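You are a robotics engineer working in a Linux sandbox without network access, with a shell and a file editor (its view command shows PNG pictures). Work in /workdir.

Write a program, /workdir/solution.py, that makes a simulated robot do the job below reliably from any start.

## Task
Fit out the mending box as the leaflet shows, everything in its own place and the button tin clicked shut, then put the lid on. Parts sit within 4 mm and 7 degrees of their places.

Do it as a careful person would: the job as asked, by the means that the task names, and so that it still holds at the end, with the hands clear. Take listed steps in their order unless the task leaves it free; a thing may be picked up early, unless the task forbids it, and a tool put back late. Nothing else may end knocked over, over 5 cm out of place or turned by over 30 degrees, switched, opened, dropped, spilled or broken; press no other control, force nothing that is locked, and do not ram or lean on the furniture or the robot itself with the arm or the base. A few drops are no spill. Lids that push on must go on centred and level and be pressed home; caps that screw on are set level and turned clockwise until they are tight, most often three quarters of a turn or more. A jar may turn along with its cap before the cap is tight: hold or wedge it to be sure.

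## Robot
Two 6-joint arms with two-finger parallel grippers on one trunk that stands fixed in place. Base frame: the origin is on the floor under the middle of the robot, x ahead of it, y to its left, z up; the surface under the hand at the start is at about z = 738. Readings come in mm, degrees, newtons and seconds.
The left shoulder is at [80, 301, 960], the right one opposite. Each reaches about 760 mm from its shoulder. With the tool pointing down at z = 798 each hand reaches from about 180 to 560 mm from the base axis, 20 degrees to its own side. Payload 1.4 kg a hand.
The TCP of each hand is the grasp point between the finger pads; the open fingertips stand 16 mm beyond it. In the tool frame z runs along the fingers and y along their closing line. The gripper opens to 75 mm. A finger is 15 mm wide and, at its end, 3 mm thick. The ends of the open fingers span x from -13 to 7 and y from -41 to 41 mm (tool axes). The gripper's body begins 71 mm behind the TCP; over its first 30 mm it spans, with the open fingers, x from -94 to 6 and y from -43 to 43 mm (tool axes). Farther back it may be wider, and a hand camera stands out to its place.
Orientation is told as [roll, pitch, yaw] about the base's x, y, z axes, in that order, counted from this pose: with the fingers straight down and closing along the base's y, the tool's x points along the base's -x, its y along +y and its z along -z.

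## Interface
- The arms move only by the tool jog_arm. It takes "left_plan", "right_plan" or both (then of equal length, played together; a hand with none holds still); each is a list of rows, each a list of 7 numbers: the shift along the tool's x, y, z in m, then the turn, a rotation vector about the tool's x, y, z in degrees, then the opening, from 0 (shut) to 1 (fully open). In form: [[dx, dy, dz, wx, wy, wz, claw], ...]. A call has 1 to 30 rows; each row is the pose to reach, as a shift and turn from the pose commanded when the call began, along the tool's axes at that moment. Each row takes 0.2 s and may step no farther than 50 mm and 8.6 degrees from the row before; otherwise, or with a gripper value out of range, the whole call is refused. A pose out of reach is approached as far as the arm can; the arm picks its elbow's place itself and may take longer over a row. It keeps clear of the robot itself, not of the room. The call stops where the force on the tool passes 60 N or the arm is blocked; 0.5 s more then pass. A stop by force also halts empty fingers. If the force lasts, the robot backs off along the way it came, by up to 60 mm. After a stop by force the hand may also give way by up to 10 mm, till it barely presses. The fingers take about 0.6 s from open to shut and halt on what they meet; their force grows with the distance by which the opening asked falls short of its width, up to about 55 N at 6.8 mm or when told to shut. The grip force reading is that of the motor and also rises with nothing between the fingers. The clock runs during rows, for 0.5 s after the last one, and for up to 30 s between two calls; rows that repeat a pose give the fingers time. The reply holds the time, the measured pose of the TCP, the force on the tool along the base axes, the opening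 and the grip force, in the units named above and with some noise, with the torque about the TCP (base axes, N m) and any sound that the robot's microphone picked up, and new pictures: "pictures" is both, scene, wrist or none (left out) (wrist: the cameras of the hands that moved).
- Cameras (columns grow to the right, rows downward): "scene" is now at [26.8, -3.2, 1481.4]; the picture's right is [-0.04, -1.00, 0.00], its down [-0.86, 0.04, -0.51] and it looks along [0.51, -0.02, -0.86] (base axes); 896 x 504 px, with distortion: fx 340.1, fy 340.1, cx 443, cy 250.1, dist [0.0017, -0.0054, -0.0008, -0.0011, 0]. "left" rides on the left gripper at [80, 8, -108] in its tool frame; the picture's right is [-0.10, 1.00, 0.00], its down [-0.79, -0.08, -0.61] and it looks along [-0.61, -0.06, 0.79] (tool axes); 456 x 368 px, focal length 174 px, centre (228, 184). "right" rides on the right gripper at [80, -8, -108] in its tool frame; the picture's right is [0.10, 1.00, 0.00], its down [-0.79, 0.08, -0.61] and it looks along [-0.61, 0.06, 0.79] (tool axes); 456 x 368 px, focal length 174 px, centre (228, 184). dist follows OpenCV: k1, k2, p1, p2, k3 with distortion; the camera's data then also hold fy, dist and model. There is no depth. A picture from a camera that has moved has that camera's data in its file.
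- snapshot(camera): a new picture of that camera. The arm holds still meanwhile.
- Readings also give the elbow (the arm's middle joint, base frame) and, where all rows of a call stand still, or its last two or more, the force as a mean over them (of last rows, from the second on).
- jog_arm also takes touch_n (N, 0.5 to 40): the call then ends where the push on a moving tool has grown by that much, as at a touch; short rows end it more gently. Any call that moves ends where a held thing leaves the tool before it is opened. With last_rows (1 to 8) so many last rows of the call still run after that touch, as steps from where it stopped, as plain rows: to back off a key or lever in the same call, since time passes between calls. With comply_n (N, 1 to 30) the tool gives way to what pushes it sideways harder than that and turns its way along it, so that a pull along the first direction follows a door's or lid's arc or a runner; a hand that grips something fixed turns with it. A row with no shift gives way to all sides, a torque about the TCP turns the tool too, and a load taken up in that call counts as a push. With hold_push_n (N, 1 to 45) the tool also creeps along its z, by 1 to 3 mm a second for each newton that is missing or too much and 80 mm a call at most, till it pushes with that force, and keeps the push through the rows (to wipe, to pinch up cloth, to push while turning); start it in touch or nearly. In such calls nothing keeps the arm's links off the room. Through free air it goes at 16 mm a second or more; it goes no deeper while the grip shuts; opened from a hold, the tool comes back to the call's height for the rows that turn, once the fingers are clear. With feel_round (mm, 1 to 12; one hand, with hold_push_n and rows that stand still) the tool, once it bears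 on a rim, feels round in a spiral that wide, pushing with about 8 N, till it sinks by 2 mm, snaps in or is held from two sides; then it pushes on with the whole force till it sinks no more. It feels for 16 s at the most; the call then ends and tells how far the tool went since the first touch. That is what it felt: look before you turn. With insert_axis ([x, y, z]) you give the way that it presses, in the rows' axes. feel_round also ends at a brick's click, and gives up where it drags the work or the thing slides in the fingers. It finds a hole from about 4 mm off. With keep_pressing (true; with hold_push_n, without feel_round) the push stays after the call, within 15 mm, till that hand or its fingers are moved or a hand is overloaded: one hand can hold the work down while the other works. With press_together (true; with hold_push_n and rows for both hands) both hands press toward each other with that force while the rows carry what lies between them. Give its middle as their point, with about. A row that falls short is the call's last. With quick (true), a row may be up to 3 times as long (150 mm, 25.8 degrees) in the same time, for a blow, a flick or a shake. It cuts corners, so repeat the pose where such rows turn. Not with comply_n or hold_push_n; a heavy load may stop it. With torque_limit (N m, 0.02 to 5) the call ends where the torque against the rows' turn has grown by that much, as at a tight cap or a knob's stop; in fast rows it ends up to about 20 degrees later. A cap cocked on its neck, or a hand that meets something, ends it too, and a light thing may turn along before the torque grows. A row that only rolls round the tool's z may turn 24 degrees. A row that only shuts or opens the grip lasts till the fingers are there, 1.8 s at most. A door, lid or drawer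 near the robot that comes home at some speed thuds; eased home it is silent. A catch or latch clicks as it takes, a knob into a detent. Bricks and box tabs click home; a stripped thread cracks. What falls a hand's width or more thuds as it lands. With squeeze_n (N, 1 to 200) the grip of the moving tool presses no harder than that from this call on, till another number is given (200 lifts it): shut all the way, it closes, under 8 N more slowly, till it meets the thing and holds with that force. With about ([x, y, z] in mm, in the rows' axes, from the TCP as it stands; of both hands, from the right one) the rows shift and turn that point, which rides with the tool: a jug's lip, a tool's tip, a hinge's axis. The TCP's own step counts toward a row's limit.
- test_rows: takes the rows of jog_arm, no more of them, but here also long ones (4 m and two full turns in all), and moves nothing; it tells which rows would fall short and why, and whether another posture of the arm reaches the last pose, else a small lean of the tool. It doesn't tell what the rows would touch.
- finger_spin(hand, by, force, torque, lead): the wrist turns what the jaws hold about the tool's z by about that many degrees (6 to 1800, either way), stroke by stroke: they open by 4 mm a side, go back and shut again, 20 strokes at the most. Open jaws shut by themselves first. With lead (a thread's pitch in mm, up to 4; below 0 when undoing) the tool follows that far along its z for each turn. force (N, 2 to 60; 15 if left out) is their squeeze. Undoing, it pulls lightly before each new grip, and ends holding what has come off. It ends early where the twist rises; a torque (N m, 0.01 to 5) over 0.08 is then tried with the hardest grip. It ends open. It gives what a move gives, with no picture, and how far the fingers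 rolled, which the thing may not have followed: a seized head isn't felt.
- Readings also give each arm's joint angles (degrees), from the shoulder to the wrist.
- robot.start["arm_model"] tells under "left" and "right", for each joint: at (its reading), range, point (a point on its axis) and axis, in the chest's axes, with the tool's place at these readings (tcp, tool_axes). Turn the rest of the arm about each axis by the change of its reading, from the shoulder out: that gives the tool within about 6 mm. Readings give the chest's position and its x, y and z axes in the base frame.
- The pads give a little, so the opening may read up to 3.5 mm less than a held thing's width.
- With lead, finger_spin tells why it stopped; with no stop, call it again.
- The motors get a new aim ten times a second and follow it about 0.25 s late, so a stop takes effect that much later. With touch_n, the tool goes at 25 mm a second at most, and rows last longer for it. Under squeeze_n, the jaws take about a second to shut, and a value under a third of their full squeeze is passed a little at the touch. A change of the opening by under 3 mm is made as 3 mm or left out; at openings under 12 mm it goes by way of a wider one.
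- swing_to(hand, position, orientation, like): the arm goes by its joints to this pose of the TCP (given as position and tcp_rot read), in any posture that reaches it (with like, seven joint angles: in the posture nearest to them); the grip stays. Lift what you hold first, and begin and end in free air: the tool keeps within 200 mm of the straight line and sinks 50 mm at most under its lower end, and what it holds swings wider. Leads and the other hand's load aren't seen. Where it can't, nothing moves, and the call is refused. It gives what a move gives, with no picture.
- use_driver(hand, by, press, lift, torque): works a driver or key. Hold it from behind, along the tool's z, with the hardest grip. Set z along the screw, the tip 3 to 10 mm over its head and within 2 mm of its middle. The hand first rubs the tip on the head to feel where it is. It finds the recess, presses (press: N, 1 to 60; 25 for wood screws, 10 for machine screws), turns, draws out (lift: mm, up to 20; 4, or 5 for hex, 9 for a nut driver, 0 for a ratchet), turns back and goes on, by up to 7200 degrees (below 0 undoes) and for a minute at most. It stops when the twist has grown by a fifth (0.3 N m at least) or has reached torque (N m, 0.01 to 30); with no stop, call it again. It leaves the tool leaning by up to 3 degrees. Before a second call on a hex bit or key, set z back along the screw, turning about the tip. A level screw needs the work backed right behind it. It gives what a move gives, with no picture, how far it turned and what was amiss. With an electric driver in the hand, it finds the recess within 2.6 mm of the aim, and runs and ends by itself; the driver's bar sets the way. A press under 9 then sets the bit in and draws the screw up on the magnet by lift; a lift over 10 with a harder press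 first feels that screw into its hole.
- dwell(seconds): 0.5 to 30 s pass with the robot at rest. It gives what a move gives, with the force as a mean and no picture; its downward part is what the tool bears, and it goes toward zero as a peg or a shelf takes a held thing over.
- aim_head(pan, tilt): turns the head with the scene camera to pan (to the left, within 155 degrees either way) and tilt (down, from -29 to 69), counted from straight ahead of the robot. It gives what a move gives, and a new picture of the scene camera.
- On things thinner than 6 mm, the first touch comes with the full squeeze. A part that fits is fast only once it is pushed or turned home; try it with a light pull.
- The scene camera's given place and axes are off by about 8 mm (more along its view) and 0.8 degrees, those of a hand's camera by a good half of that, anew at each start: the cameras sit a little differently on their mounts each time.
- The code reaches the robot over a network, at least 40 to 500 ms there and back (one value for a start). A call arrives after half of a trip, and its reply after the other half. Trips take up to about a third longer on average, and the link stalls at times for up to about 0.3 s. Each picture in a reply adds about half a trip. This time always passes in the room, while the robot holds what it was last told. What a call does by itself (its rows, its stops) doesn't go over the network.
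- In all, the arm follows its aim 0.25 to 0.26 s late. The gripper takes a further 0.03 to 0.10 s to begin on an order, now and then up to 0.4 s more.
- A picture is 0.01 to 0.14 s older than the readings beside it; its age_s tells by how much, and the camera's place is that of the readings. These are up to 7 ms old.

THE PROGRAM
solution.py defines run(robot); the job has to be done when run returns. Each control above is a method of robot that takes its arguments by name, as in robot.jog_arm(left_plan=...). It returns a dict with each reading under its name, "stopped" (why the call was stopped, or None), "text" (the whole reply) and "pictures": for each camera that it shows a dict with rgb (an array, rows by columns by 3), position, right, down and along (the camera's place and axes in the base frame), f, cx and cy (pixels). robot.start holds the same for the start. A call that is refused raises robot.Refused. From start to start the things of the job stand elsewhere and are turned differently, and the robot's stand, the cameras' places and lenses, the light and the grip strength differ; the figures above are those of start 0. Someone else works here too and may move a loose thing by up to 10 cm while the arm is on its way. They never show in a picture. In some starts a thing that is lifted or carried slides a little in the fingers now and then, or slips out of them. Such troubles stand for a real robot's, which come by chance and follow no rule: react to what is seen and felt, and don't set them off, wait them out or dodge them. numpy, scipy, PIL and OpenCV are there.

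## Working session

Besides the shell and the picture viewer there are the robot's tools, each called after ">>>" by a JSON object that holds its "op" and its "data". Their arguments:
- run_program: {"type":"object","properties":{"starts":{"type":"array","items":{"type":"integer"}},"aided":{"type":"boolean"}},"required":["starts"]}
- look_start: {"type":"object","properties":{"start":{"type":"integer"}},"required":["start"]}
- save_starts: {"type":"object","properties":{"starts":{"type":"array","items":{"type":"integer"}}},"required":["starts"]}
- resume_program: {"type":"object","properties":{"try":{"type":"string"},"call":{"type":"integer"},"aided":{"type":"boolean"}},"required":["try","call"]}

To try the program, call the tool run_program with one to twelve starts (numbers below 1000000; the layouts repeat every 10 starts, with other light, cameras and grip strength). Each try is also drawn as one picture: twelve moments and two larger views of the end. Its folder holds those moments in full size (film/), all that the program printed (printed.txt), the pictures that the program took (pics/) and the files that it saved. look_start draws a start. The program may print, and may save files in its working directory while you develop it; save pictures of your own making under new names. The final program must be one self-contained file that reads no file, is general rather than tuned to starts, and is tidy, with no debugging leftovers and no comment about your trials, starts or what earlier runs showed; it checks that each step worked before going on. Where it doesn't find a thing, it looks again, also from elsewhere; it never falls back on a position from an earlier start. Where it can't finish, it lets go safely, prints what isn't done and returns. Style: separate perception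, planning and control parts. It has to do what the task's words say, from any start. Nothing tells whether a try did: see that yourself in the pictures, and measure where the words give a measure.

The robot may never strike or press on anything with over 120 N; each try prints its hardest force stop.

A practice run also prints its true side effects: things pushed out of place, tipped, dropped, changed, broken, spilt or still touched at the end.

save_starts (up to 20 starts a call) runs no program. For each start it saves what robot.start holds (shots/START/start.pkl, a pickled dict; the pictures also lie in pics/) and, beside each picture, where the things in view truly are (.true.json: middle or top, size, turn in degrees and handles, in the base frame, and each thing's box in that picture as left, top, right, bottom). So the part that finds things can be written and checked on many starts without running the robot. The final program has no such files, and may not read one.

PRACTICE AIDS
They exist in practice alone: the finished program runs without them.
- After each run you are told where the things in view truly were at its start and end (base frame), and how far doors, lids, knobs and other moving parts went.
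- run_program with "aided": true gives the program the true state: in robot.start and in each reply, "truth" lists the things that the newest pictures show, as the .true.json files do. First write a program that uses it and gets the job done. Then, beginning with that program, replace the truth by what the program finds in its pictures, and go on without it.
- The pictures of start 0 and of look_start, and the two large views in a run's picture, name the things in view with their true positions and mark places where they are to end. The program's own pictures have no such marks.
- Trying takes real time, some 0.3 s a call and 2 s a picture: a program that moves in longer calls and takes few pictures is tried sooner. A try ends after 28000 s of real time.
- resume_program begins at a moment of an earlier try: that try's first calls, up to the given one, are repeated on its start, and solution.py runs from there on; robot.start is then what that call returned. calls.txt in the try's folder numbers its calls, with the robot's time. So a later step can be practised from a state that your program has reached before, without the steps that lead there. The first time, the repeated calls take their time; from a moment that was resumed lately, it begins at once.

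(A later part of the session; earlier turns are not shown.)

```bash
cd /workdir && sed -n 290,560p src/e_world.py
```

```text
            if gain > least and len(bodies) < 5 and (area & round_about([thing.at(T).centre], 15)).any():
                bodies.append(self.refined(thing, T, views))
                least = max(least, gain * (0.45 if bodies[-1].agreement > 0.6 else 0.15))
        if not any(body.certainty > SURE for body in bodies):
            bodies += [self.perched(thing, perch, views) for perch in self.perches(thing) if length(perch.centre - views[-1].eye) < 400
                       and (area & round_about([perch.centre], perch.reach)).any() and self.in_view(perch, views[-1]) > 0.5]
        return best(bodies)

    def slid(self, thing, T, view, shifts):
        """The pose under that one of many shifts at which the thing's edges fall best on those of a view."""
        def arrange(shift):
            body.T = moved(T, shift)

        body = thing.at(T)
        search(arrange, shifts, (view, body, self.fixed() + self.known(thing) + view.hands))
        return body.T

    def perched(self, thing, perch, views):
        """The best match for a thing on top of another, by its edges, since the two may be of one colour."""
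        starts = [self.slid(thing, thing.standing(way, (*perch.centre[:2], perch.top)), views[-1], disc(0.8 * perch.reach))
                  for way in thing.ways_to_rest(30)]
        return self.rated(best_supported(self.fitted(thing, T, views, resting(thing)) for T in starts), views)

    def shifted(self, part, view, far):
        """The part where one view shows it, whose camera may stand so far off from where it is thought to be."""
        T, ray = self.slid(part, part.T, view, disc(far) @ view.T[:3, :3].T), unit(part.centre - view.eye)
        return best_supported(self.fitted(part, moved(T, ray * share * far), [view], SHIFTED) for share in (-0.6, -0.3, 0, 0.3, 0.6))

    def displaced(self, part, view):
        """The best match near a part's pose in one view.

        Against a strange backdrop, its edges alone are enough to confirm a part that was known to be there.
        """
        near = self.rated(self.shifted(part, view, 10), [view])
        near.certainty = max(near.certainty, min(0.9 * part.certainty, near.agreement - 0.45, 0.75 * SURE))
        far = self.spotted(part, [view], round_about([part.centre], part.reach + 20))
        return far if far and far.certainty > near.certainty else near

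    def steady(self, part, views):
        """Learns how far a stretched arm stands off its reading, from where its view, the last, shows a part at rest."""
        view = views[-1]
        if self.calibration.stretch(view.camera) > 0.2 and not view.registered:
            body = self.shifted(part, view, 28)
            if body.agreement > 0.55:
                self.calibration.hand_is_off(view.camera, (part.centre - body.centre) * (1 if len(views) > 1 else UP))
                self.place_camera(view)
        return views

    def review(self, part, views):
        """Fits a loose part anew to the views that show it, and forgets its place if it is not there."""
        shares = [self.in_view(part, view) for view in views]
        views = [view for view, share in zip(views, shares) if share > 0.3]
        if not views:
            return False
        body = self.refined(part, part.T, views)
        if body.certainty < (SURE if body.agreement < 0.65 else DOUBTFUL):
            body = best([body, self.spotted(part, views, round_about([part.centre], part.reach + 20))])
        if body.agreement < 0.6 and len(views) > 1:
            ray = unit(views[-1].eye - body.centre)
            body = best([body] + [self.refined(part, moved(body.T, ray * nearer), views) for nearer in (9, 18, 30)])
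        if body.certainty < 0.8 * min(part.certainty, SURE):
            alone = self.displaced(part, views[-1])
            body = alone if alone.certainty > 1.5 * body.certainty else body
        if part.turns == ROUND and not part.reversible and self.rested(part, body.T @ part.flip, views[-1])[1] < ASKEW:
            body = best([body, self.refined(part, body.T @ part.flip, views)])
        if body.certainty > DOUBTFUL:
            self.accept(part, body)
        elif max(shares) > 0.6:
            part.forget()
        return body.certainty > DOUBTFUL

    def review_tray(self, views):
        """Fits the notions tray to close views, which place its pegs and stands better than the head's."""
        for tray in self.trays[:1]:
            body = self.fitted(tray, tray.T, views, (2.5, 2.5, 0.2, 0.03, 0.03, 0.8))
            tray.T = pose((*body.T[:2, 3], self.table), UP * heading(body.T[:3, 0])) if body.agreement > 0.5 else tray.T

    def search_for(self, parts, views, area=True):
        """Looks for parts in the last view. The strongest match counts first; those that it bears on are then looked for again."""
        def match(part):
            free = grown(self.top, 12 if part.reach < LONG else -20) & ~grown(footprints(self.furniture), 8) & (REACHES.min(0) < 780)
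            body = self.spotted(part, views, area & free & ~round_about(part.examined, 22))
            if body and all(length(body.centre - place) > 12 for place in part.examined) and body.certainty > max(part.certainty, DOUBTFUL):
                matches[part] = body

        matches, eye = {}, views[-1].eye
        for part in parts:
            match(part)
        while matches:
            part = max(matches, key=lambda found: claim(matches[found]))
            before = self.known()
            self.accept(part, matches.pop(part))
            crossed = [found for found, body in matches.items()
                       if length(np.cross(body.centre - eye, unit(part.centre - eye))) < 0.8 * (body.reach + part.reach)]
            for again in crossed + [ousted for ousted in before if ousted.T is None and ousted not in crossed]:
                matches.pop(again, None)
                match(again)

    def notch_side(self, part, views):
        """Above zero if a divider's notch shows where its pose has it, below zero if it shows at the other end."""
        evidence = 0.0
        for view in views:
            face = 2.1 * np.sign(part.inward(view.eye)[1])
            spots = np.array([[[(end * part.notch + x, face, z) for x in np.arange(-8, 8.1)] for z in np.arange(13, 20.1)]
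                              for end in (1, -1)])
            points = part.outward(spots.reshape(-1, 3))
            rows = view.sees(points, self.fixed() + self.known(part) + view.hands, 1).reshape(spots.shape[:3]).all((0, 2))
            if rows.sum() > 2:
                strips = np.log(view.sample(view.project(points)[None]).reshape(spots.shape)[:, rows] + 20)
                profile = np.median(strips - strips[:, :, [0, 1, -2, -1]].mean(2, keepdims=True), 1)
                evidence -= np.diff(np.linalg.norm(profile, axis=-1)[:, 4:-4].max(1))[0]
        return evidence

    def in_hand(self, part, tool, views):
        """The held part fitted to the views, or None if they do not show it between the fingers.

        The smaller the part, the more plainly they have to show it before it counts as having slipped.
        """
        def better(body, starts, spreads, doubt=0.03):
            rival = max((self.fitted(part, T, views, spreads, tool[:3, :3]) for T in starts), key=lambda b: b.agreement)
            return rival if rival.agreement > max(body.agreement, 0.33) + doubt + 3.6 / part.reach else body

        ray = unit(part.centre - views[-1].eye)
        body = self.fitted(part, part.T, views, HELD, tool[:3, :3])
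        body = better(body, [moved(part.T, ray * far) for far in (-4, 4)], HELD)
        body = better(body, [body.T], SLIPPED)
        if part.swivels:
            pinch, level = carry(body.T, part.pinches[0][0]), body.T[:3, :3].T
            starts = [moved(body.T, turn=turn, about=pinch) for turn in np.vstack([0 * UP, 9 * ring(6), 20 * ring(10)]) @ level]
            body = best_supported(self.fitted(part, T, views, SWIVELLED, tool[:3, :3]) for T in starts)
        if body.agreement < 0.6:
            slips = [moved(part.T, turn=tool[:3, 1] * angle, about=carry(tool, (0, 0, 8))) for angle in
                     np.array([-1, -0.6, -0.35, -0.15, 0.15, 0.35, 0.6, 1]) * min(2400 / part.reach, 70)]
            slips += [moved(part.T, way * far) for way in (-UP, tool[:3, 0], -tool[:3, 0]) for far in (6, 13)]
            body = better(body, slips, SLIPPED, 0.08)
        return body if body.agreement > 0.35 else None

    def seen_through(self, body, views):
        """The share of the edges that a body in the box would hide and that the views show all the same."""
        shown, scenery = [np.zeros(6)], self.fixed() + self.known(body)
        behind = [self.box] + [part for part in self.neighbours(body) if length(part.centre - body.centre) < body.reach]
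        for view, thing in itertools.product(views, behind):
            outline = Outline(view, thing, scenery + view.hands)
            if len(outline):
                outline.match(2)
                sides = view.rays(np.vstack([outline.pixels + 1.5 * side * outline.normals for side in (-1, 1)]))
                points = thing.outward(outline.points)
                covered = (trace([body], view.eye, sides)[0].reshape(2, -1) < np.linalg.norm(points - view.eye, axis=1)).all(0)
                shown.append(outline.confirmed()[covered])
        return np.concatenate(shown).mean()

    def check_seat(self, part, views):
        """Notes and returns whether the views show the part in its place."""
        seat = self.seat(part)
        home, astray = self.fitted(part, seat, views, SEATED), self.fitted(part, part.T, views, LOOSE)
        body = astray if astray.agreement > home.agreement + 0.12 else home
        shown = body.agreement > max(self.seen_through(body, views) + 0.15, 0.25)
        part.T, part.seated = body.T if shown else part.T, shown and self.at_seat(body)
        return part.seated

    # ---- the table as a whole

    def mapped(self, views, feature, height=0):
        """The cells of the table's map in which any of the views shows a feature."""
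        spotters = [self.spotter(view, self.box) for view in views]
        return np.any([spotter.mapped(getattr(spotter, feature), self.table + height) for spotter in spotters], 0)

    def find_top(self, views):
        """Maps the table's top from views of the head's camera."""
        bare, taken = grown(grown(self.mapped(views, "bare"), -9), 9), footprints(self.large())
        values = np.select([taken, bare, self.mapped(views, "vivid"), self.mapped(views, "clear")], [2, 1, 0.1, -0.25], -0.01)
        self.top = best_rectangle(values, self.box.centre)
        for view in views:
            view.spotter = None

    def find_large(self, thing, views):
        return best(self.spotted(thing, [view], grown(self.top, -60)) for view in views)

    def find_box(self, views):
        box = self.find_large(self.box, views)
        if box is None:
            return False
        self.calibration.box_may_have_moved(30)
        self.move_box(raised(box.T, self.table - box.T[2, 3]))
        return sum(self.register(view, 2, np.inf) for view in views) > 0

    def find_box_again(self, views):
        """Looks whether the box has been moved farther than the hands' cameras can follow."""
        self.calibration.box_may_have_moved(3)
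        if not any([self.register(view, 1, least=0.5) for view in views]):
            box = self.find_large(self.box, views)
            if box and box.agreement > 0.35:
                self.calibration.box_may_have_moved(10)
                T = max((box.T, box.T @ spin(180)), key=lambda T: T[:3, 0] @ self.box.T[:3, 0])
                self.move_box(raised(T, self.table - T[2, 3]))
                for view in views:
                    self.register(view, 2)

    def survey(self, views):
        """Once the box is found, finds the other large things in views of the head's camera."""
        self.steps = leaflet_steps(self.box.scale)
        self.parts, self.trays, self.furniture = sum(self.steps, []), [], []
        lid = self.find_large(self.parts[-1], [self.place_camera(view) for view in views])
        if lid:
            self.parts[-1].T, self.parts[-1].certainty = lid.T, DOUBTFUL
        self.find_notions_tray(views)
        self.find_top(views)
        self.find_plain_tray(views)
        self.find_furniture(views)

    def find_notions_tray(self, views):
        tray = Thing("notions tray", notions_tray_solids(), self.box.scale)
        tray.grain = 8.0
        tray = self.find_large(tray, views)
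        if tray is None:
            return
        self.trays = [tray]
        fittings = Thing(tray.name, tray.solids[5:], tray.scale)
        tray.T = max((tray.T, tray.T @ spin(180)), key=lambda T: self.fitted(fittings, T, views, resting(fittings)).agreement)
        tray.T = self.fitted(tray, tray.T, views, resting(tray)).T

    def find_plain_tray(self, views):
        """The other tray is known by having the colour of the first."""
        alike = self.mapped(views, "like_tray", TRAY_FLOOR) & grown(self.top, -10) & ~grown(footprints(self.trays + [self.box]), 15)
        for cells in pieces(grown(alike, -5), 45)[:1]:
            middle, size, angle = cv2.minAreaRect(np.float32(cells[:, :2]))
            if min(size) > 150:
                self.trays.append(Body("tray", tray_solids(np.add(size, 10) / 2), pose((*middle, self.table), UP * angle)))

    def find_furniture(self, views):
        """What is large and not yet known is the leaflet or the basket, whichever fits better, or else some other heap."""
        hidden = covered(views[0].on_level(views[0].project(body.outward(body.corners)), self.table) for body in self.large())
        bare = grown(grown(self.mapped(views, "bare"), -13), 13)
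        unknown = grown(self.top & self.mapped(views, "clear") & ~bare & ~grown(hidden, 6), -20)
        for cells in pieces(grown(unknown, -30), 30):
            area = grown(grown(covered([cells]), 45) & unknown, 20)
            guesses = [self.leaflet_behind(MAP[area]), *self.baskets_behind(MAP[area])]
            found = best(self.sized(guess, views[::step]) for guess in guesses for step in (1, -1))
            self.furniture.append(found or Body("heap", heap_solids(corners_of(MAP[area])), pose(UP * self.table)))

    def leaflet_behind(self, cells):
        """A leaflet that would hide these cells: it stands on their longest side that faces the robot."""
        corners = corners_of(cells)
        inward = np.cross(UP, np.roll(corners, -1, 0) - corners)
        T = spin(heading(inward[inward[:, 0].argmax()]))
        xs, ys, _ = (cells @ T[:3, :3]).T
        foot = ys[xs < xs.min() + 25]
        return Body("leaflet", leaflet_solids(), T @ pose((xs.min(), (foot.min() + foot.max()) / 2, self.table)))

    def baskets_behind(self, cells):
        """Baskets that would hide these cells: they stand, one way or the other, in their nearest corner."""
        basket, corners = Body("basket", basket_solids()), cv2.boxPoints(cv2.minAreaRect(np.float32(cells[:, :2])))
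        corners = np.c_[np.roll(corners, -np.linalg.norm(corners, axis=1).argmin(), 0), np.full(4, self.table)]
        sides = unit(corners[1::2] - corners[0])
        return [basket.at(pose(corners[0] + basket.corners.max(0)[:2] @ axes, UP * heading(axes[0]))) for axes in (sides, sides[::-1])]

    def sized(self, guess, views):
        """A large body fitted in place and size from a rough guess, or None if the views do not bear it out."""
        body = guess.at(guess.T)

        def arrange(x):
            body.T, body.scale = T @ pose((8 * x[0], 8 * x[1], 0), (0, lean * x[2], 2 * x[3])), scale + 0.03 * x[4]

        sights, lean = [(view, body, self.fixed() + view.hands) for view in views], 2 * (body.paint == "paper")
        for reach in (8, 5):
            T, scale = body.T, body.scale
            search(arrange, grid((0.6 * reach, 0.75), (reach, 0.75), (0, 1), (reach, 1), (reach / 2, 0.66)), sights[0])
        T, scale = body.T, body.scale
        body.merit = agreement(fit(arrange, 5, lambda: sights, (6, 4, 2))[2], 4)
        return body if abs(body.scale - 1) < 0.25 and body.merit > 0.3 else None
```

```bash
cd /workdir && cat src/f_planning.py
```

```text
# ======================================================================================
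# Planning
# ======================================================================================

CEILING = 88.0
APART = 42.0
REGRIP = 5.0
PLAY = 11.0

# How far beyond the TCP a pinch may lie, and what counts against that.
DEPTHS = ((3, 0.0), (8, 0.2), (12, 1.2), (18, 5.0))
STRETCHED, STRETCHED_DEPTHS = 680, ((8, 0.2), (12, 1.2), (15, 2.5), (18, 5.0), (20, 8.0), (22, 14.0))


def other(side):
    return SIDES[side == "left"]


def nearer_side(thing):
    return min(SIDES, key=lambda side: length(thing.centre - SHOULDERS[side]))


def to_shoulder(thing):
    """The level way from a thing to the nearer shoulder."""
    return (SHOULDERS[nearer_side(thing)] - thing.centre) * (1, 1, 0)


def arm_bodies(side, tool):
    return [hand_body(FULL_OPENING).at(tool)] + limb_bodies(side, tool)


def drawn_in(side, azimuth, roll=0.0):
    """The pose of a hand that is held high and near its shoulder."""
    return joint_frames(side, (azimuth, 3, 102, 68, 0, roll))[-1]


def off_platform(tool, points):
    """The tool's pose, shifted ahead as far as keeps some points of it off the edge of the robot's own platform."""
    (_, _, low), (front, side, high) = PLATFORM.bounds[0]
    xs, ys, zs = carry(tool, points).T
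    nearness = np.minimum(np.interp(zs, (low - 30, low - 10, high + 15, high + 45), (0, 1, 1, 0)), (side + 45 - np.abs(ys)).clip(0) / 30)
    return moved(tool, (((front + 20 - xs).clip(0) * nearness).max(), 0, 0))


class Grips:
    """Ways to hold a part: poses of the tool in the part's frame, with the width held and what counts against each."""

    def __init__(self, grips):
        self.grips = list(grips)
        self.poses, self.widths, self.flaws = map(np.array, zip(*self.grips))

    @classmethod
    def of(cls, part, pinches, step=7.5, depths=DEPTHS):
        grips, body = [], part.at(np.eye(4))
        for rank, (point, closing, width) in enumerate(pinches):
            endwise, slantwise = part.turns == ROUND and closing[2] == 1, closing.max() < 1
            for y in (closing, -closing)[:1 + (closing[2] > 0 or part.turns != ROUND)]:
                pinch, x = pose(point), unit(np.cross(y, np.roll(y, 1)))
                pinch[:3, :3] = np.c_[x, y, np.cross(x, y)]
                for angle, (depth, flaw) in itertools.product([0] if endwise else np.arange(0, 360, step), depths):
                    grip = pinch @ pose(turn=(0, angle, 0)) @ pose(-UP * depth)
                    pads = carry(grip, [(front, width / 2 - 1.5, np.clip(12, depth - 6, depth)) for front in (0, 4.5)])
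                    if body.distance(pads, 5).min() < 0.7 and body.distance(carry(grip, hand_points(round(width) + 8)), 5).min() > 2:
                        hidden = max(52 - angle_between(carry(grip, CAMERA.middle) - point, UP), 0) * part.swivels
                        grips.append((grip, width, flaw + 0.5 * rank ** 2 + 10 * slantwise + hidden / 10))
        return cls(grips)


class Station:
    """A pose in which a part is taken up or put down; onward is the cost of getting it from there to its seat."""

    def __init__(self, T, mouth=0.0, onward=np.inf):
        self.T, self.mouth, self.onward, self.costs = T, mouth, onward, None


class Planner:
    """Chooses grips, places, viewpoints and paths. Its costs are about 1 for each slight risk."""

    def __init__(self, world):
        self.world, self.grips, self.random = world, {}, np.random.default_rng(0)

    # ---- grips

    def grips_for(self, part):
        if part.name not in self.grips:
            self.grips[part.name] = Grips.of(part, part.pinches)
        return self.grips[part.name]

    def stretch_for(self, part):
        """Adds the best of a much finer choice of grips, if an arm barely reaches the part."""
        if length(to_shoulder(part)) < STRETCHED:
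            return
        point, closing, width = part.pinches[0]
        fine = Grips.of(part, [(point + rise * UP, closing, width) for rise in (0, 6, 10)], 1.0, STRETCHED_DEPTHS)
        costs = self.rate(part, Station(part.T), nearer_side(part), fine)[0] + fine.flaws
        self.grips[part.name] = Grips(self.grips_for(part).grips + [fine.grips[k] for k in np.argsort(costs)[:12]])

    def rate(self, part, station, side, grips, without=None):
        """For each grip, the cost and the pose of the best way to have the hand at a station."""
        tools = (station.T @ part.symmetries)[None] @ grips.poses[:, None]
        tilt, slant = np.degrees(np.arccos(-tools[..., 2, 2].clip(-1, 1))), np.degrees(np.abs(tools[..., 2, 1]))
        some = np.nonzero((tilt < 80) & (slant < np.minimum(slant.min(1, keepdims=True) + 4, 35)))
        costs = np.full(tilt.shape, np.inf)
        above = tools[some] + np.outer([0, 0, station.mouth + 15, 0], [0, 0, 0, 1])
        room = np.minimum(*(self.world.calibration.room(side, poses) for poses in (tools[some], above)))
        cramp = 5 / (room.clip(0) + 1) + (12 - room).clip(0) * station.mouth / 100
        costs[some] = np.where(room > 0.3, cramp + (tilt[some] / 45) ** 2 + (slant[some] / 15) ** 2, np.inf)
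        for width in np.unique(grips.widths):
            some = np.nonzero(np.isfinite(costs) & (grips.widths == width)[:, None])
            if len(some[0]):
                costs[some] += self.tightness(tools[some], round(width + PLAY / 2), (part, without))
        return costs.min(1), tools[np.arange(len(tools)), costs.argmin(1)]

    def tightness(self, tools, opening, ignored):
        """The cost of how near a hand in each of some poses, and on its way down there, comes to things."""
        world, hand = self.world, hand_points(opening)
        leeway = 1 + np.linalg.norm(hand - (0, 0, 10), axis=1) / 45
        points = carry_all(tools, hand)
        floor = np.minimum(clearance(points, world.trays, 15), points[..., 2] - world.table)
        bodies = [body for body in world.fixed() + world.known() if body not in world.trays and body not in ignored]
        beside = clearance(points, bodies, 25)
        beside[:, ::3] = np.minimum(beside[:, ::3], clearance(points[:, ::3] + UP * 25, bodies, 25))
        beside = np.minimum(beside, clearance(points + UP * 65, [PLATFORM] + world.furniture, 25))
        floor, beside = (np.where(gaps < limit, gaps / leeway, 15).min(1) for gaps, limit in ((floor, 15), (beside, 25)))
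        costs = 3 / (floor.clip(0) + 0.5) + 18 / (beside.clip(-1) + 1.6) + 25 * (-1 - beside).clip(0) - 1.2
        return np.where((floor > 0.3) & (beside > -2), costs, np.inf)

    def risk(self, part, tool, width):
        return self.tightness(tool[None], round(width + PLAY / 2), (part,))[0]

    def opening_for(self, part, tool, width):
        """The opening that leaves the fingers the most room between a part and its neighbours."""
        plays = np.array([1.8, 1.4, 1, 0.75, 0.5, 0.35]) * PLAY
        openings = np.minimum(width + plays, FULL_OPENING).round()
        return openings[np.argmin([self.tightness(tool[None], opening, (part,))[0] + 30 / play for opening, play in zip(openings, plays)])]

    def costs_at(self, part, station, without=None):
        """The cost of each grip at a station, for each hand."""
        if station.costs is None:
            station.costs, station.tools = map(np.array, zip(*(
                self.rate(part, station, side, self.grips_for(part), without) for side in SIDES)))
        return station.costs

    # ---- routes of parts

    def free_spots(self, part):
        """Places on the table and its trays that have the most room round them."""
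        world = self.world
        things = [Body("", [solid], tray.T, tray.scale) for tray in world.trays for solid in tray.solids[1:]]
        room = room_within(grown(world.top, -25) & ~footprints([world.box, PLATFORM] + things + world.furniture + world.known(part)))
        merit = np.where((room > part.reach + 5) & (REACHES.min(0) < 600) & (REACHES.min(0) > 200),
                         np.minimum(room, 70) - 0.2 * REACHES.max(0).clip(520, 750), -np.inf)
        spots = []
        while len(spots) < 7 and np.isfinite(merit.max()):
            spot = MAP[np.unravel_index(merit.argmax(), merit.shape)]
            merit[np.linalg.norm(MAP - spot, axis=-1) < 110] = -np.inf
            spots.append(spot + UP * world.ground(spot, part))
        return spots

    def resting_places(self, part):
        """Poses in which a part can be put down; a long one also has room where it came from."""
        places = [T for T in part.origins if part.reach > LONG and not self.world.over_box(part.at(T))]
        return places + [part.standing(way, spot) for spot in self.free_spots(part) for way in part.ways_to_rest(45)]

    def stopovers(self, part, seat):
        """Stations at which a part can be put down and taken anew on the way to its seat."""
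        world, flaws = self.world, self.grips_for(part).flaws
        stations = [Station(world.seat(twin), twin.mouth) for twin in world.parts if twins(part, twin) and not twin.seated]
        if part.paint != "ply":
            stations = [Station(T) for T in self.resting_places(part)]
        for _ in range(3):
            onward = np.min([self.costs_at(part, station) + station.onward for station in stations + [seat]], 0)
            for station in stations:
                station.onward = (station.costs + flaws + onward).min() + REGRIP
        return stations

    def dumps(self, part):
        """Stations at which to be rid of a held part: at rest if that can be, or else as it is held."""
        anyhow = [part.standing(spin(turn) @ part.T, spot + 10 * UP) for spot in self.free_spots(part) for turn in range(0, 360, 45)]
        return [Station(T, 0.0, 0.0) for T in self.resting_places(part)] + [Station(T, 0.0, 50.0) for T in anyhow]

    def seat_station(self, part):
        return Station(self.world.seat(part), part.mouth, 0.0)

    def pick(self, part, aside=False):
        """How to take a part up to get it to its seat, or else aside: the cost, hand, tool pose, width and stations ahead."""
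        start, seat, grips = Station(part.T), self.seat_station(part), self.grips_for(part)
        taking, stations = self.costs_at(part, start) + grips.flaws, [] if aside else [seat]
        if not np.isfinite(taking).any():
            return np.inf, None, None, None, []
        totals = taking + self.costs_at(part, seat)
        if aside or totals.min() > taking.min() + (seat.costs + grips.flaws).min() + REGRIP:
            stations += [station for station in self.stopovers(part, seat) if part.gap(station.T, part.T)[0] > 20 + 100 * aside]
            totals = taking + np.min([station.costs + station.onward for station in stations] + [taking + np.inf], 0)
        chance = self.random.random(totals.shape) * part.failures
        hand, grip = np.unravel_index((totals + chance).argmin(), totals.shape)
        return totals[hand, grip], SIDES[hand], start.tools[hand, grip], grips.widths[grip], stations

    def put(self, part, side, grip, width, stations):
        """Where to put a part as it is now held: the cost, the station and the tool's pose there."""
        choice = np.inf, None, None
        for station in sorted(stations, key=lambda station: station.onward):
            if station.onward < choice[0]:
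                (cost,), (tool,) = self.rate(part, station, side, Grips([(grip, width, 0)]))
                choice = min(choice, (cost + station.onward, station, tool), key=lambda option: option[0])
        return choice

    def difficulty(self, part, without=None):
        """The least cost of taking a part up at all."""
        return (self.costs_at(part, Station(part.T), without) + self.grips_for(part).flaws).min()

    def hindrance(self, part):
        """A loose part that had better be moved before this one is taken, if there is one."""
        cost, culprit = min(self.difficulty(part), 60), None
        for neighbour in self.world.neighbours(part) if cost > 3 * REGRIP else ():
            beside = neighbour.centre[2] > part.foot and length(neighbour.centre - part.centre) < part.reach + neighbour.reach + 110
            if beside and not neighbour.seated:
                detour = self.difficulty(part, neighbour) + 2 * REGRIP
                if detour < cost and detour + self.difficulty(neighbour) < cost:
                    cost, culprit = detour + self.difficulty(neighbour), neighbour
        return culprit

    def press(self, part):
        """The hand, and its pose, to bear on the middle of a lid with shut fingers."""
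        top = pose(UP * part.corners[:, 2].max() * part.scale)
        fingers = Grips((top @ spin(turn) @ pose(turn=(0, 180 + tilt, 0)) @ pose((-1, 0, -15)), 0, 0)
                        for tilt in range(-50, 51, 5) for turn in range(0, 360 // part.turns, 15))
        options = [(*self.rate(part, Station(self.world.seat(part)), side, fingers), side) for side in SIDES]
        costs, tools, side = min(options, key=lambda option: option[0].min())
        return side, tools[costs.argmin()] if np.isfinite(costs.min()) else None

    # ---- viewpoints

    def viewpoint(self, side, tools, body, eyes=(), margin=18.0, busy=()):
        """A pose from which a hand's camera sees a body well, and differently from some eyes, with its cost.

        tools are the present poses of both hands; if the other one cannot make way, busy are the poses that it will take.
        """
        world, mount, count = self.world, self.world.calibration.mounts[side], 900
        low, high = np.transpose([(-25, 25), (115, 190), (-40, 40), (-105, 105), (-0.4, 0.4), (-0.7, -0.2), (140, 260)])
        draws = self.random.uniform(low, high, (count, 7))
        turns = Rotation.from_euler("ZYX", draws[:, :3] + (heading(body.centre - SHOULDERS[side]), 0, 0), degrees=True)
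        distance = draws[:, 6] + margin + 90 * (np.arange(count) % 5 == 0)
        poses = np.tile(np.eye(4), (count, 1, 1))
        poses[:, :3, :3] = (turns * Rotation.from_euler("z", draws[:, 3:4], degrees=True)).as_matrix()
        aims = carry(mount, unit(np.c_[draws[:, 4:6], np.ones(count)]) * distance[:, None])
        poses[:, :3, 3] = body.centre - np.einsum("nij,nj->ni", poses[:, :3, :3], aims)
        points, lenses = carry_all(poses, hand_points(FULL_OPENING)), carry_all(poses, mount[None, :3, 3])[:, 0]
        arm = [limb for tool in busy for limb in arm_bodies(other(side), tool)]
        feasible = ((world.calibration.room(side, poses) > 4) & (points[..., 2].min(1) > world.table + CEILING + margin - 18)
                    & (clearance(points, world.fixed() + world.known(), margin).min(1) >= margin)
                    & (clearance(points, arm, APART + 25).min(1) >= APART + 25))
        rays = unit(lenses - body.centre)
        joints = joints_for(side, poses)
        costs = distance / 60 + np.abs(joints - joints_for(side, tools[side])).max(1) / 120 + (-OUTWARD[side] * joints[:, 0] / 45).clip(0) ** 3
        costs += ((50 - joints[:, 2]) / 10).clip(0)
        costs += sum(2.5 * np.abs(rays @ unit(eye - body.centre)) ** 3 for eye in eyes) + 6 * np.maximum(0.6 - rays[:, 2], 0)
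        hiding = [thing for thing in world.fixed() + world.known() if thing.name != body.name] + arm
        sizes = np.ptp(body.corners, axis=0)
        faces = np.abs(rays @ body.T[:3, :3]) @ (sizes.min() / sizes)
        marks = body.samples()
        if busy:
            marks = np.vstack([marks + 6 * unit(marks - body.centre), body.outward(np.vstack([8 * ring(9), 8 * ring(9) + 12 * UP]))])
        options = [(costs[k] - 1.5 * min(faces[k], 1) + 5 * (1 - unhidden(marks, lenses[k], hiding, 5).mean()), poses[k])
                   for k in np.argsort(np.where(feasible, costs - 1.5 * faces, np.inf))[:min(feasible.sum(), 45)]
                   if self.limb_room(side, poses[k], arm) > 20]
        options.sort(key=lambda option: option[0])
        return next((option for option in options[:8] if not busy or self.path(
            side, tools, option[1], hand_points(FULL_OPENING))[1] > 18), (np.inf, None))

    # ---- paths

    def limb_room(self, side, tool, arm):
        """How far the forearm and wrist stay from the other arm and the furniture."""
        joints = np.array([frame[:3, 3] for frame in joint_frames(side, joints_for(side, tool))])
        points = np.vstack([np.linspace(joints[2], joints[3], 7), joints[4]])
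        return min(clearance(points, arm, 150).min() - APART, clearance(points, self.world.furniture, 100).min()) - 42

    def path(self, side, tools, goal, points):
        """Poses that take a hand over the things to its goal, and the room that they leave.

        points lie on the hand and on what it holds, in the tool's frame.
        """
        world, arm = self.world, arm_bodies(other(side), tools[other(side)])
        ends = [joints_for(side, T) for T in (tools[side], goal)]
        near = [drawn_in(side, joints[0], joints[5]) for joints in ends]

        def aloft(T, ceiling):
            return off_platform(raised(T, max(world.table + ceiling - carry(T, points)[:, 2].min(), 0)), points)

        def room(poses):
            hand = carry_all(np.array(poses), points)
            beside = clearance(hand, world.furniture + [PLATFORM], 25).min(1)
            allowance = np.max([25 - beside[k] - 0.15 * np.abs(hand - hand[k]).max((1, 2)) for k in (0, -1)], 0)
            return min((beside + allowance.clip(0)).min(), clearance(hand, arm, APART + 25).min() - APART,
                       *(self.limb_room(side, T, arm) for T in poses[::-2]))

        options = []
        for ceiling, detour in ((CEILING, []), (1.7 * CEILING, []), (CEILING, near[:1]), (CEILING, near[1:]), (CEILING, near)):
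            stops = [joints_for(side, T) for T in (aloft(tools[side], ceiling), *detour, aloft(goal, ceiling))]
            poses = [tools[side], aloft(tools[side], ceiling)]
            for a, b in zip(stops, stops[1:]):
                poses += [aloft(joint_frames(side, q)[-1], ceiling) for q in np.linspace(a, b, 2 + int(np.abs(a - b).max() / 4))[1:-1]]
            poses += [aloft(goal, ceiling), goal]
            options.append((poses, room(poses)))
            if options[-1][1] > 18:
                break
        return max(options, key=lambda option: option[1])
```

```bash
cd /workdir && sed -n 1,300p src/g_control.py
```

```text
# ======================================================================================
# Control
# ======================================================================================

HOVER = 7.0
SWAYS = np.vstack([np.tile(1.8 * ring(7), (3, 1)), 0 * UP])
TAPS = np.vstack([np.zeros((2, 3)), 1.6 * ring(3), -2.6 * ring(3)])


class Mishap(Exception):
    """A step has not gone as planned."""


class Load:
    """A part in a hand; grip is the tool's pose in the part's frame and width the opening that it takes."""

    def __init__(self, side, part, grip, width):
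        self.side, self.part, self.grip, self.width = side, part, grip, width


class Arms:
    """Moves the hands to true poses and takes their pictures."""

    def __init__(self, robot, world, planner):
        self.robot, self.world, self.planner, self.reply = robot, world, planner, robot.start
        self.commanded = {side: tool_read(robot.start, side) for side in SIDES}
        self.opening = dict.fromkeys(SIDES, FULL_OPENING)
        self.load, self.clicked = None, False

    def tool(self, side):
        return self.world.calibration.true_tool(side, tool_read(self.reply, side))

    def tools(self):
        return {side: self.tool(side) for side in SIDES}

    def width(self, side):
        return self.reply[side + "_grip_width"]

    def jog(self, plans, **options):
        """Plays rows through the readings given for each hand; returns whether the call ended early."""
        for side, readings in plans.items():
            steps = [difference(inverse(self.commanded[side]) @ T, np.eye(4)) for T in readings]
            options[side + "_plan"] = [np.r_[step[:3] / 1000, step[3:], self.opening[side] / FULL_OPENING].tolist() for step in steps]
        self.reply = self.robot.jog_arm(**options)
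        self.clicked |= any(sound in self.reply["text"] for sound in ("click", "snap"))
        ended = bool(self.reply["stopped"]) or "out of reach" in self.reply["text"] or "hold_push_n" in options
        if "left the tool" in self.reply["text"]:
            self.reply = self.robot.dwell(seconds=1.5)
        for side, readings in plans.items():
            read = tool_read(self.reply, side)
            for T in (readings[:1] if ended else readings) + [read]:
                self.world.calibration.travelled(side, T)
            self.commanded[side] = read if ended else readings[-1]
        self.mind_load()
        return ended

    def mind_load(self):
        load = self.load
        if load:
            load.part.T = self.tool(load.side) @ inverse(load.grip)
            if self.width(load.side) < 0.4 * load.width:
                load.part.forget()
                self.load = None
                raise Mishap("it slipped out of the fingers")

    def follow(self, side, tools, step=30.0, **options):
        """Moves through true poses in rows of at most so many mm; returns whether it was stopped."""
        ahead = [reachable(side, self.world.calibration.reading_for(side, tool)) for tool in tools]
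        while ahead:
            readings = []
            for last, T in zip([self.commanded[side]] + ahead, ahead):
                rows = int(np.ceil((np.linalg.norm(difference(T, last).reshape(2, 3), axis=1) / (step, 6.5)).max()))
                readings += [between(last, T, (k + 1) / rows) for k in range(rows)]
            if readings and self.jog({side: readings[:24]}, **options):
                return True
            ahead = readings[24:]
        return False

    def slide(self, side, tool, step=12.0, **options):
        return self.follow(side, [tool], step, **options)

    def shortfall(self, side, tool):
        """By how many mm and degrees a true pose lies beyond what the arm can do."""
        reading = self.world.calibration.reading_for(side, tool)
        return length(difference(reachable(side, reading), reading))

    def lag(self, side):
        """How far a hand stands above where it is told to be."""
        return self.reply[side + "_position"][2] - self.commanded[side][2, 3]

    def lower(self, side, tool, force=2.5):
        """Moves down to a pose in short steps, until the hand bears on something; returns how far above the pose it has ended."""
        free, short = self.lag(side), self.tool(side)[2, 3] - tool[2, 3]
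        height = short - free
        for _ in range(int(abs(short) / 4) + 6):
            height -= min(short, 5)
            self.slide(side, raised(tool, height))
            pressed, short = self.lag(side) - free, self.tool(side)[2, 3] - tool[2, 3]
            if pressed > (1 if self.reply[side + "_contact_force"][2] > force else force + 7):
                self.slide(side, raised(tool, height + pressed - 1))
                break
            if short < 1 or self.reply["stopped"]:
                break
        return short

    def shimmy(self, side, tool, size=1.0):
        """Moves slowly to a near pose, swaying in small circles on the way."""
        start, goal = self.commanded[side], self.world.calibration.reading_for(side, tool)
        self.jog({side: [reachable(side, moved(between(start, goal, (k + 1) / len(SWAYS)), size * sway)) for k, sway in enumerate(SWAYS)]})

    def droop(self, side):
        """The shift and turn by which a load pulls a hand off its command; swaying first undoes the joints' friction."""
        self.jog({side: [reachable(side, moved(self.commanded[side], sway)) for sway in SWAYS]})
        return difference(tool_read(self.reply, side), self.commanded[side]).reshape(2, 3)

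    def points(self, side):
        """Points on a hand and on what it holds, in the tool's frame."""
        points = hand_points(round(max(self.width(side), self.opening[side])))
        if self.load and self.load.side == side:
            points = np.vstack([points, self.load.part.at(inverse(self.load.grip)).outward(self.load.part.corners)])
        return points

    def lift_load(self):
        """Raises the held part above all things, and round the platform's edge."""
        side, height = self.load.side, max(self.world.table + CEILING - self.load.part.foot, 10)
        self.follow(side, [off_platform(raised(self.tool(side), rise), self.points(side)) for rise in np.arange(9, height + 9, 9)])

    def travel(self, side, goal):
        """Goes over the things to a pose, after taking the other arm out of the way if need be."""
        points = self.points(side)
        poses, room = self.planner.path(side, self.tools(), goal, points)
        for azimuth in (0, 60):
            if room <= 18 and not (self.load and self.load.side != side):
                self.draw_in(other(side), azimuth)
                poses, room = self.planner.path(side, self.tools(), goal, points)
        if room < 0:
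            raise Mishap("there is no clear way for the hand")
        if self.follow(side, poses[1:]):
            raise Mishap("the arm met something on its way")

    def draw_in(self, side, azimuth):
        """Takes a hand high and near its shoulder, and at least so many degrees round to its own side."""
        joints, outward = joints_for(side, self.tool(side)), OUTWARD[side]
        for goal in drawn_in(side, joints[0], joints[5]), drawn_in(side, outward * max(outward * joints[0], azimuth), joints[5] / 2):
            self.follow(side, self.planner.path(side, self.tools(), goal, self.points(side))[0][1:], 45.0)

    def set_fingers(self, side, opening, squeeze=200):
        self.opening[side] = min(opening, FULL_OPENING)
        self.jog({side: [self.commanded[side]]}, squeeze_n=squeeze)

    def look(self, *sides):
        """Views of the hands' cameras, taken at one moment; the pause also shows where the hands come to rest."""
        self.jog({side: [self.commanded[side]] for side in sides}, pictures="wrist")
        for side in sides:
            self.commanded[side] = between(self.commanded[side], tool_read(self.reply, side), 0.4)
        return [self.world.view(self.reply, side) for side in sides]

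    def overview(self):
        """Views of the whole table from the head, with the arms out of the way."""
        for side in SIDES:
            self.draw_in(side, 88)
        return [self.world.view(self.robot.aim_head(pan=pan, tilt=56), "scene") for pan in (30, -15)]


class Job:
    """Puts the parts in, step by step, and sees to it that each has got to its place."""

    TRIES = 7

    def __init__(self, robot):
        self.world = World(robot.start)
        self.planner = Planner(self.world)
        self.arms = Arms(robot, self.world, self.planner)
        self.misfits = 0

    # ---- looking

    def look(self, *sides):
        """Views of the hands' cameras, set right by the box where they show it."""
        world, views = self.world, self.arms.look(*sides)
        for view in views:
            if world.overlooks_box(view):
                self.misfits = 0 if world.take_bearing(view) else self.misfits + 1
        if self.misfits >= 3:
            self.misfits = 0
            world.find_box_again(self.arms.overview())
            raise Mishap("the box was not where it had been")
        return [world.place_camera(view) for view in views]

    def go_to_see(self, body, sides=SIDES, eyes=(), margin=18.0, busy=()):
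        """Takes the better placed of some hands to where it sees a body; returns that hand, or None."""
        tools = self.arms.tools()
        _, tool, side = min(((*self.planner.viewpoint(side, tools, body, eyes, margin, busy), side) for side in sides), key=lambda o: o[0])
        if tool is None:
            return None
        self.arms.opening[side] = FULL_OPENING
        self.arms.travel(side, tool)
        return side

    def view_of(self, body, views=(), sides=SIDES):
        """A list with one more view of a body, unless no hand can get to see it."""
        side = self.go_to_see(body, sides, [view.eye for view in views])
        return [*views, *(self.look(side) if side else ())]

    def get_bearings(self):
        """Finds the box, learns the errors of arms and cameras from views of it, and then finds all else."""
        world, overview = self.world, self.arms.overview()
        if not world.find_box(overview):
            raise Mishap("the box was not found")
        world.balance_colours(overview)
        world.survey(overview)
        for side in SIDES[::-1]:
            views = []
            while len(views) < 7 and self.go_to_see(world.box, [side], [view.eye for view in views], 45 if len(views) < 3 else 20):
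                views += self.arms.look(side)
                if len(views) == 3:
                    world.calibration.mount_camera(side, views)
                for view in views if len(views) >= 3 else ():
                    view.registered or world.register(view, 7, 100)
            if sum(view.registered for view in views) < 3:
                raise Mishap(f"the {side} hand's camera does not make out the box")
            world.balance_colours([world.place_camera(view) for view in views])
        world.calibration.fix_frame()
        world.survey(overview)
        self.search_overview(overview)

    def search_overview(self, overview):
        for view in overview:
            self.world.search_for(self.world.unsure(), [view])

    def examine(self, part):
        """Looks closely at a loose part and its neighbours; returns the views, or none if the part is not there."""
        world, views = self.world, []
        for count in range(4):
            views = self.view_of(part, views, [nearer_side(part)])
            found = views and world.review(part, world.steady(part, views))
            if part.T is None:
                return []
            plain = part.certainty > SURE and abs(part.T[2, 2]) > 0.99
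            if found and (abs(world.notch_side(part, views)) > 0.6 if part.notch else count >= min(int(part.failures) + (not plain), 2)):
                break
        if not views:
            return []
        world.review_tray(views)
        place = part.centre
        for neighbour in world.known(part):
            if neighbour.T is not None and not neighbour.seated and length(neighbour.centre - place) < part.reach + neighbour.reach + 45:
                world.review(neighbour, views)
        for count in range(len(views)):
            doubted = [neighbour for neighbour in world.unsure() if neighbour is not part and neighbour.reach < LARGE]
            world.search_for(doubted, views[:count + 1], round_about([place], part.reach + 90))
        if part.T is None:
            return []
        if part.notch and world.notch_side(part, views) < 0:
            part.T = part.T @ spin(180)
        return views

    def search(self, part, place):
        """Looks for the missing parts with a hand over a place, or with the head if there is no place."""
        world = self.world
        if place is None:
            return self.search_overview(self.arms.overview())
        for view in self.view_of(part.at(part.standing(np.eye(4), (*place[:2], world.ground(place, part))))):
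            world.search_for(world.unsure(), [view])

    def find(self, part):
        """Views that show a part where it now is. The longer it has to be searched for, the less is asked of a match."""
        places = [part.last_seen] * (part.last_seen is not None) + [None, *self.world.lookouts(), None]
        credit, part.examined = 0.0, []
        for count in range(len(places) + 1):
            if part.T is not None:
                guess, views = part.centre, self.examine(part)
                part.examined.append(part.centre if views else guess)
                doubts = sum(length(part.examined[-1] - letdown) < 20 for letdown in part.letdowns)
                if views and part.certainty * 0.75 ** doubts > credit:
                    credit, match = part.certainty * 0.75 ** doubts, (part.T, part.certainty, views)
            if credit > np.interp(count, (0, 1, 6, 14), (0.8, 1, 1, 0)) * SURE or count == len(places):
                break
            part.forget()
            self.search(part, places[count])
        part.examined = []
        if not credit:
            raise Mishap("it was not found")
        part.T, part.certainty, views = match
        self.planner.stretch_for(part)
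        return views

    # ---- handling

    def hover(self, part, aside, views):
        """Plans a grip and takes a hand over it, again if the view from there shows that the plan does not hold."""
        world, arms, planner = self.world, self.arms, self.planner
        for _ in range(3):
            cost, side, tool, width, stations = planner.pick(part, aside)
            if not np.isfinite(cost):
                raise Mishap("no hand can get it to its place")
            planned, risk = part.T, planner.risk(part, tool, width)
            arms.opening[side] = planner.opening_for(part, tool, width)
```

```bash
cd /workdir && sed -n 300,600p src/g_control.py
```

```text
            arms.opening[side] = planner.opening_for(part, tool, width)
            arms.travel(side, raised(tool, max(45, part.top + 40 - tool[2, 3])))
            if not world.review(part, world.steady(part, views[-2:] + self.look(side))):
                raise Mishap("it is no longer where it was")
            tool = part.likest(part.T, planned) @ inverse(planned) @ tool
            shift, turn = part.gap(part.T, planned)
            if shift < 8 and turn < 20 and planner.risk(part, tool, width) < 1.5 * risk + 3 and arms.shortfall(side, tool) < 3:
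                return side, tool, width, stations
            planner.stretch_for(part)
        raise Mishap("it keeps moving")

    def straddle(self, part, side, grip, width, views):
        """Lowers the open fingers round a part, anew if they come down beside it; returns the pose in which to close them."""
        world, arms, tool = self.world, self.arms, part.T @ grip
        height = arms.tool(side)[2, 3] - tool[2, 3] - 14
        leeway = max(14 - min(length(point - grip[:3, 3]) for point, _, _ in part.pinches), 6)
        for _ in range(3):
            arms.slide(side, raised(tool, height))
            short = arms.lower(side, tool, 3)
            between_fingers = inverse(arms.tool(side)) @ part.T
            world.review(part, world.steady(part, views[-1:] + self.look(side)))
            if part.T is None:
                raise Mishap("it is no longer where it was")
            planned = arms.tool(side) @ between_fingers
            part.T, (shift, turn) = part.likest(part.T, planned), part.gap(part.T, planned)
            if short <= leeway and shift < 8 and turn < 20:
                return raised(part.T @ grip, (short + 1) * (short > 2))
            arms.slide(side, raised(arms.tool(side), height - short))
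            tool = part.T @ grip
            if not 3 < shift < 30 or turn > 20 or self.planner.risk(part, tool, width) > 4 * REGRIP:
                break
        raise Mishap("the fingers did not get round it")

    def take(self, part, side, tool, width, views):
        """Picks a part up with a planned grip, which is aimed anew once the fingers are round it."""
        arms = self.arms
        tool = self.straddle(part, side, inverse(part.T) @ tool, width, views)
        arms.lower(side, tool, 3)
        arms.set_fingers(side, 0, part.squeeze)
        if not width - 4.5 < arms.width(side) < width + 3 or arms.width(side) < 0.4:
            arms.set_fingers(side, arms.width(side) + PLAY + width * (arms.width(side) < width))
            raise Mishap("the fingers did not close on it as they should")
        arms.load = Load(side, part, inverse(part.T) @ arms.tool(side), arms.width(side))
        part.seated, part.origins, part.letdowns, arms.clicked = False, part.origins + [part.T], [], False
        arms.lift_load()

    def sight_load(self, watcher):
        """Finds how the held part sits in the fingers; returns by how many mm that differs from what was thought."""
        load = self.arms.load
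        views = self.look(*filter(None, (watcher, load.side)))
        self.arms.mind_load()
        body = self.world.in_hand(load.part, self.arms.tool(load.side), views) or load.part
        shift, turn = load.part.gap(body.T, load.part.T)
        load.part.T, load.grip = body.T, inverse(body.T) @ self.arms.tool(load.side)
        return shift + np.radians(turn) * body.reach

    def watcher_for(self, station, *others):
        """Takes the free hand to where it sees the mouth of a holder differently from the carrying hand and others."""
        arms, load = self.arms, self.arms.load
        eyes = [carry(arms.tool(side), self.world.calibration.mounts[side][:3, 3]) for side in (load.side, *filter(None, others))]
        busy = [arms.tool(load.side), self.aim(station.T, station.mouth + HOVER), self.aim(station.T, station.mouth / 2)]
        return self.go_to_see(load.part.at(raised(station.T, station.mouth + HOVER)), [other(load.side)], eyes, busy=busy)

    def bring(self, stations):
        """Carries the held part over the best of some stations; returns that one and the hand that watches."""
        arms, load, watcher = self.arms, self.arms.load, None
        for _ in range(3):
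            cost, station, tool = self.planner.put(load.part, load.side, load.grip, load.width, stations)
            if cost > 6 * REGRIP and len(stations) == 1:
                stations = stations + self.planner.stopovers(load.part, stations[0])
                cost, station, tool = self.planner.put(load.part, load.side, load.grip, load.width, stations)
            if tool is None:
                raise Mishap("it cannot be put down as it is held")
            arms.travel(load.side, raised(tool, max(self.world.table + CEILING - load.part.at(station.T).foot, station.mouth + 15)))
            watcher = self.watcher_for(station) if station.mouth else None
            if self.sight_load(watcher) < 8:
                break
        return station, watcher

    def aim(self, target, height):
        """The pose of the tool that has the held part so high over a target."""
        load = self.arms.load
        tool = raised(load.part.likest(target, load.part.T), height) @ load.grip
        if self.arms.shortfall(load.side, tool) > 4:
            raise Mishap("it has shifted in the fingers by more than the arm can make up for")
        return tool

    def dip(self, target, mouth, end):
        """Starts a divider into its slots: one end goes in first and finds the wall, which lines up the other."""
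        load, along = self.arms.load, end * target[:3, 0]
        tilt = np.cross(UP, along) * np.degrees(5 / load.part.reach)
        self.arms.slide(load.side, self.aim(moved(target, -2.5 * along, tilt), mouth + HOVER))
        self.arms.shimmy(load.side, self.aim(moved(target, -2.5 * along, tilt), mouth - 1))
        self.arms.slide(load.side, self.aim(moved(target, 2 * along, tilt), mouth - 2))
        self.arms.shimmy(load.side, self.aim(moved(target, 2 * along, tilt / 2), mouth - 8))
        self.arms.slide(load.side, self.aim(target, mouth - 12))

    def sink(self, target, mouth, droop):
        """Lowers the held part to a target and works it past what it meets; returns whether it is in.

        A round part that is well within its holder is left to slide the rest of the way, unless that has failed before.
        """
        arms, side, part = self.arms, self.arms.load.side, self.arms.load.part
        slack, large = 7 if part.clicks else 2, part.reach > LARGE
        short = arms.lower(side, moved(self.aim(target, -4), *-droop * (1, 1, 0))) - 4
        for force in (2.5, 5, 10):
            if (short > slack or large) if force < 5 else slack < short < mouth - 5:
                arms.shimmy(side, self.aim(target, short - 3), 1 + large)
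                short = arms.lower(side, self.aim(target, -4), force) - 4
            if length((part.centre - part.at(target).centre)[:2]) > 4.5 + part.reach / 20:
                return False
            if part.turns == ROUND and part.failures < 2 and short < mouth / 3:
                return True
        return short < slack + 1.5

    def insert(self, station, watcher):
        """Lines the held part up over its holder and lowers it in; while it meets the rim, it tries a little to the side."""
        world, arms, side, part = self.world, self.arms, self.arms.load.side, self.arms.load.part
        seat = inverse(world.box.T) @ station.T if station.onward else part.seat
        droop = arms.droop(side) if part.reach > LARGE else np.zeros((2, 3))
        for attempt, offset in enumerate(TAPS):
            if attempt == 3:
                watcher = self.watcher_for(station, watcher) or watcher
            for _ in range(3):
                arms.slide(side, moved(self.aim(world.box.T @ seat, station.mouth + HOVER), *-droop))
                if self.sight_load(watcher) < 2:
                    break
            target = moved(world.box.T @ seat, offset * (1 + (part.reach > LARGE)))
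            if part.paint == "ply":
                self.dip(target, station.mouth, (-1) ** attempt)
            if (part.paint != "ply" or self.sight_load(watcher) < 5) and self.sink(target, station.mouth, droop):
                return
            world.calibration.box_may_have_moved(0.5)
            rim = part.at(world.box.T @ seat).foot + station.mouth
            arms.slide(side, raised(arms.tool(side), max(rim - part.foot, 0) + HOVER + part.reach / 6))
            self.sight_load(watcher)
        raise Mishap("it does not go into its holder")

    def let_go(self):
        """Opens the fingers a little and lifts them clear."""
        arms, load = self.arms, self.arms.load
        arms.load = None
        arms.set_fingers(load.side, load.width + 0.7 * PLAY)
        arms.slide(load.side, raised(arms.tool(load.side), 55), 8.0)

    def set_down(self, target):
        self.arms.slide(self.arms.load.side, self.aim(target, 12))
        self.arms.lower(self.arms.load.side, self.aim(target, -15))
        self.let_go()

    def press_home(self, part):
        """Presses on the middle of a lid, harder and harder until it clicks."""
        arms = self.arms
        side, tool = self.planner.press(part)
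        if tool is None:
            raise Mishap("no hand can press on it")
        arms.opening[side] = 0
        arms.travel(side, raised(tool, 15))
        for force in (30, 45):
            if not arms.clicked:
                arms.lower(side, raised(tool, -8))
                arms.jog({side: [arms.commanded[side]] * 15}, hold_push_n=force, insert_axis=(-tool[2, :3]).tolist())
                arms.jog({side: [arms.commanded[side]] * 10}, hold_push_n=1, insert_axis=(-tool[2, :3]).tolist())
                arms.slide(side, raised(tool, 5))
        arms.slide(side, raised(tool, 50))
        if part.clicks and not arms.clicked:
            raise Mishap("it did not click")

    def check(self, part, views=()):
        """Whether a part is seen in its place; it is looked at from more sides before it counts as out of it."""
        for _ in range(3):
            if views and self.world.check_seat(part, views[-2:]):
                return True
            views = self.view_of(part.at(self.world.seat(part)), views)
        return bool(views) and self.world.check_seat(part, views[-2:])

    def secure(self, part, *sides):
        """Presses a lid home, and makes sure that a part that has been put in sits in its place."""
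        if part.lid:
            self.press_home(part)
        if not self.check(part, self.look(*sides) if sides else ()):
            raise Mishap("it does not sit in its place")

    def move(self, part, views, aside):
        """Takes a part up once and puts it aside, or into its seat or, failing that, where it is better placed for it."""
        part.letdowns.append(part.centre)
        side, tool, width, stations = self.hover(part, aside, views)
        self.take(part, side, tool, width, views)
        station, watcher = self.bring(stations)
        if not station.mouth:
            self.set_down(station.T)
            return
        self.insert(station, watcher)
        self.let_go()
        self.world.calibration.box_may_have_moved(0.3)
        if not station.onward:
            self.secure(part, *filter(None, (watcher, side)))

    def advance(self, part):
        """Moves a part, or one that is in its way. A lid that lies askew on the box comes off first, so that the box can be seen."""
        world, last = self.world, part is self.world.parts[-1]
        if last and not world.glazed() and not self.inspect():
            raise Mishap("the box is not ready for it")
        views = self.find(part)
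        if world.at_seat(part) and not part.lid:
            part.seated = True
        elif world.at_seat(part) and (self.arms.clicked or not part.clicks):
            self.secure(part)
        elif culprit := world.intruder(part) or self.planner.hindrance(part):
            self.move(culprit, self.find(culprit), not twins(part, culprit))
        else:
            self.move(part, views, last and world.glazed())

    def recover(self):
        """Puts down what is held: on a free spot or, failing that, where it came from or on whatever is under it."""
        arms = self.arms
        for _ in range(2):
                if arms.load:
                    arms.lift_load()
                    self.set_down(self.bring(self.planner.dumps(arms.load.part))[0].T)
            if load := arms.load:
                arms.travel(load.side, reachable(load.side, raised(load.part.origins[-1] @ load.grip, CEILING)))
            if load := arms.load:
                arms.lower(load.side, raised(arms.tool(load.side), self.world.table - load.part.foot))
                self.let_go()

    # ---- the job as a whole

    def prepare(self):
        """Gets its bearings, from the beginning again if that fails; returns whether it has them."""
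        for _ in range(3):
            try:
                self.get_bearings()
                return True
            except Exception as trouble:
                reason = str(trouble)
                self.world.start_afresh(self.arms.robot.start)
        print(f"Not done: nothing is put into the mending box ({reason}).")
        return False

    def attempt(self, part):
        """Goes on with a part until it is in or something goes wrong; each move counts as a small failure."""
        try:
            while not part.seated and part.failures < self.TRIES:
                part.failures += 0.25
                self.advance(part)
        except Exception as trouble:
            part.failures, part.trouble = part.failures + 0.75, str(trouble)
            self.recover()

    def urgency(self, part):
        """Within a step, parts that are easy to get at come first, and of those the ones with the longest way."""
        if part.T is None:
            return int(part.failures), True, 0.0
        return int(part.failures), self.planner.difficulty(part) > 3 * REGRIP, -length(self.world.seat(part)[:3, 3] - part.centre)

    def next_part(self):
        """The part to go on with, if any; a lid waits until all before it is in."""
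        complete = True
        for step in self.world.steps:
            pending = [part for part in step if not part.seated and part.failures < self.TRIES and (complete or not part.lid)]
            if pending:
                return min(pending, key=self.urgency)
            complete &= all(part.seated for part in step)
        return None

    def inspect(self):
        """Whether all parts are still seen in their places, before the box is closed."""
        views = self.view_of(self.world.box, self.view_of(self.world.box))
        return all([self.check(part, views) for part in self.world.parts[:-1] if part.paint != "tin"])

    def fit_out(self):
        while part := self.next_part():
            self.attempt(part)

    def finish(self):
        """Takes the hands clear, and tells what is not done."""
        self.recover()
        for side in SIDES:
                self.arms.draw_in(side, 30)
        for part in self.world.parts:
            if not part.seated:
                print(f"Not done: the {part.name} is not in its place ({part.trouble}).")


def run(robot):
    job = Job(robot)
    if job.prepare():
        job.fit_out()
    job.finish()
```

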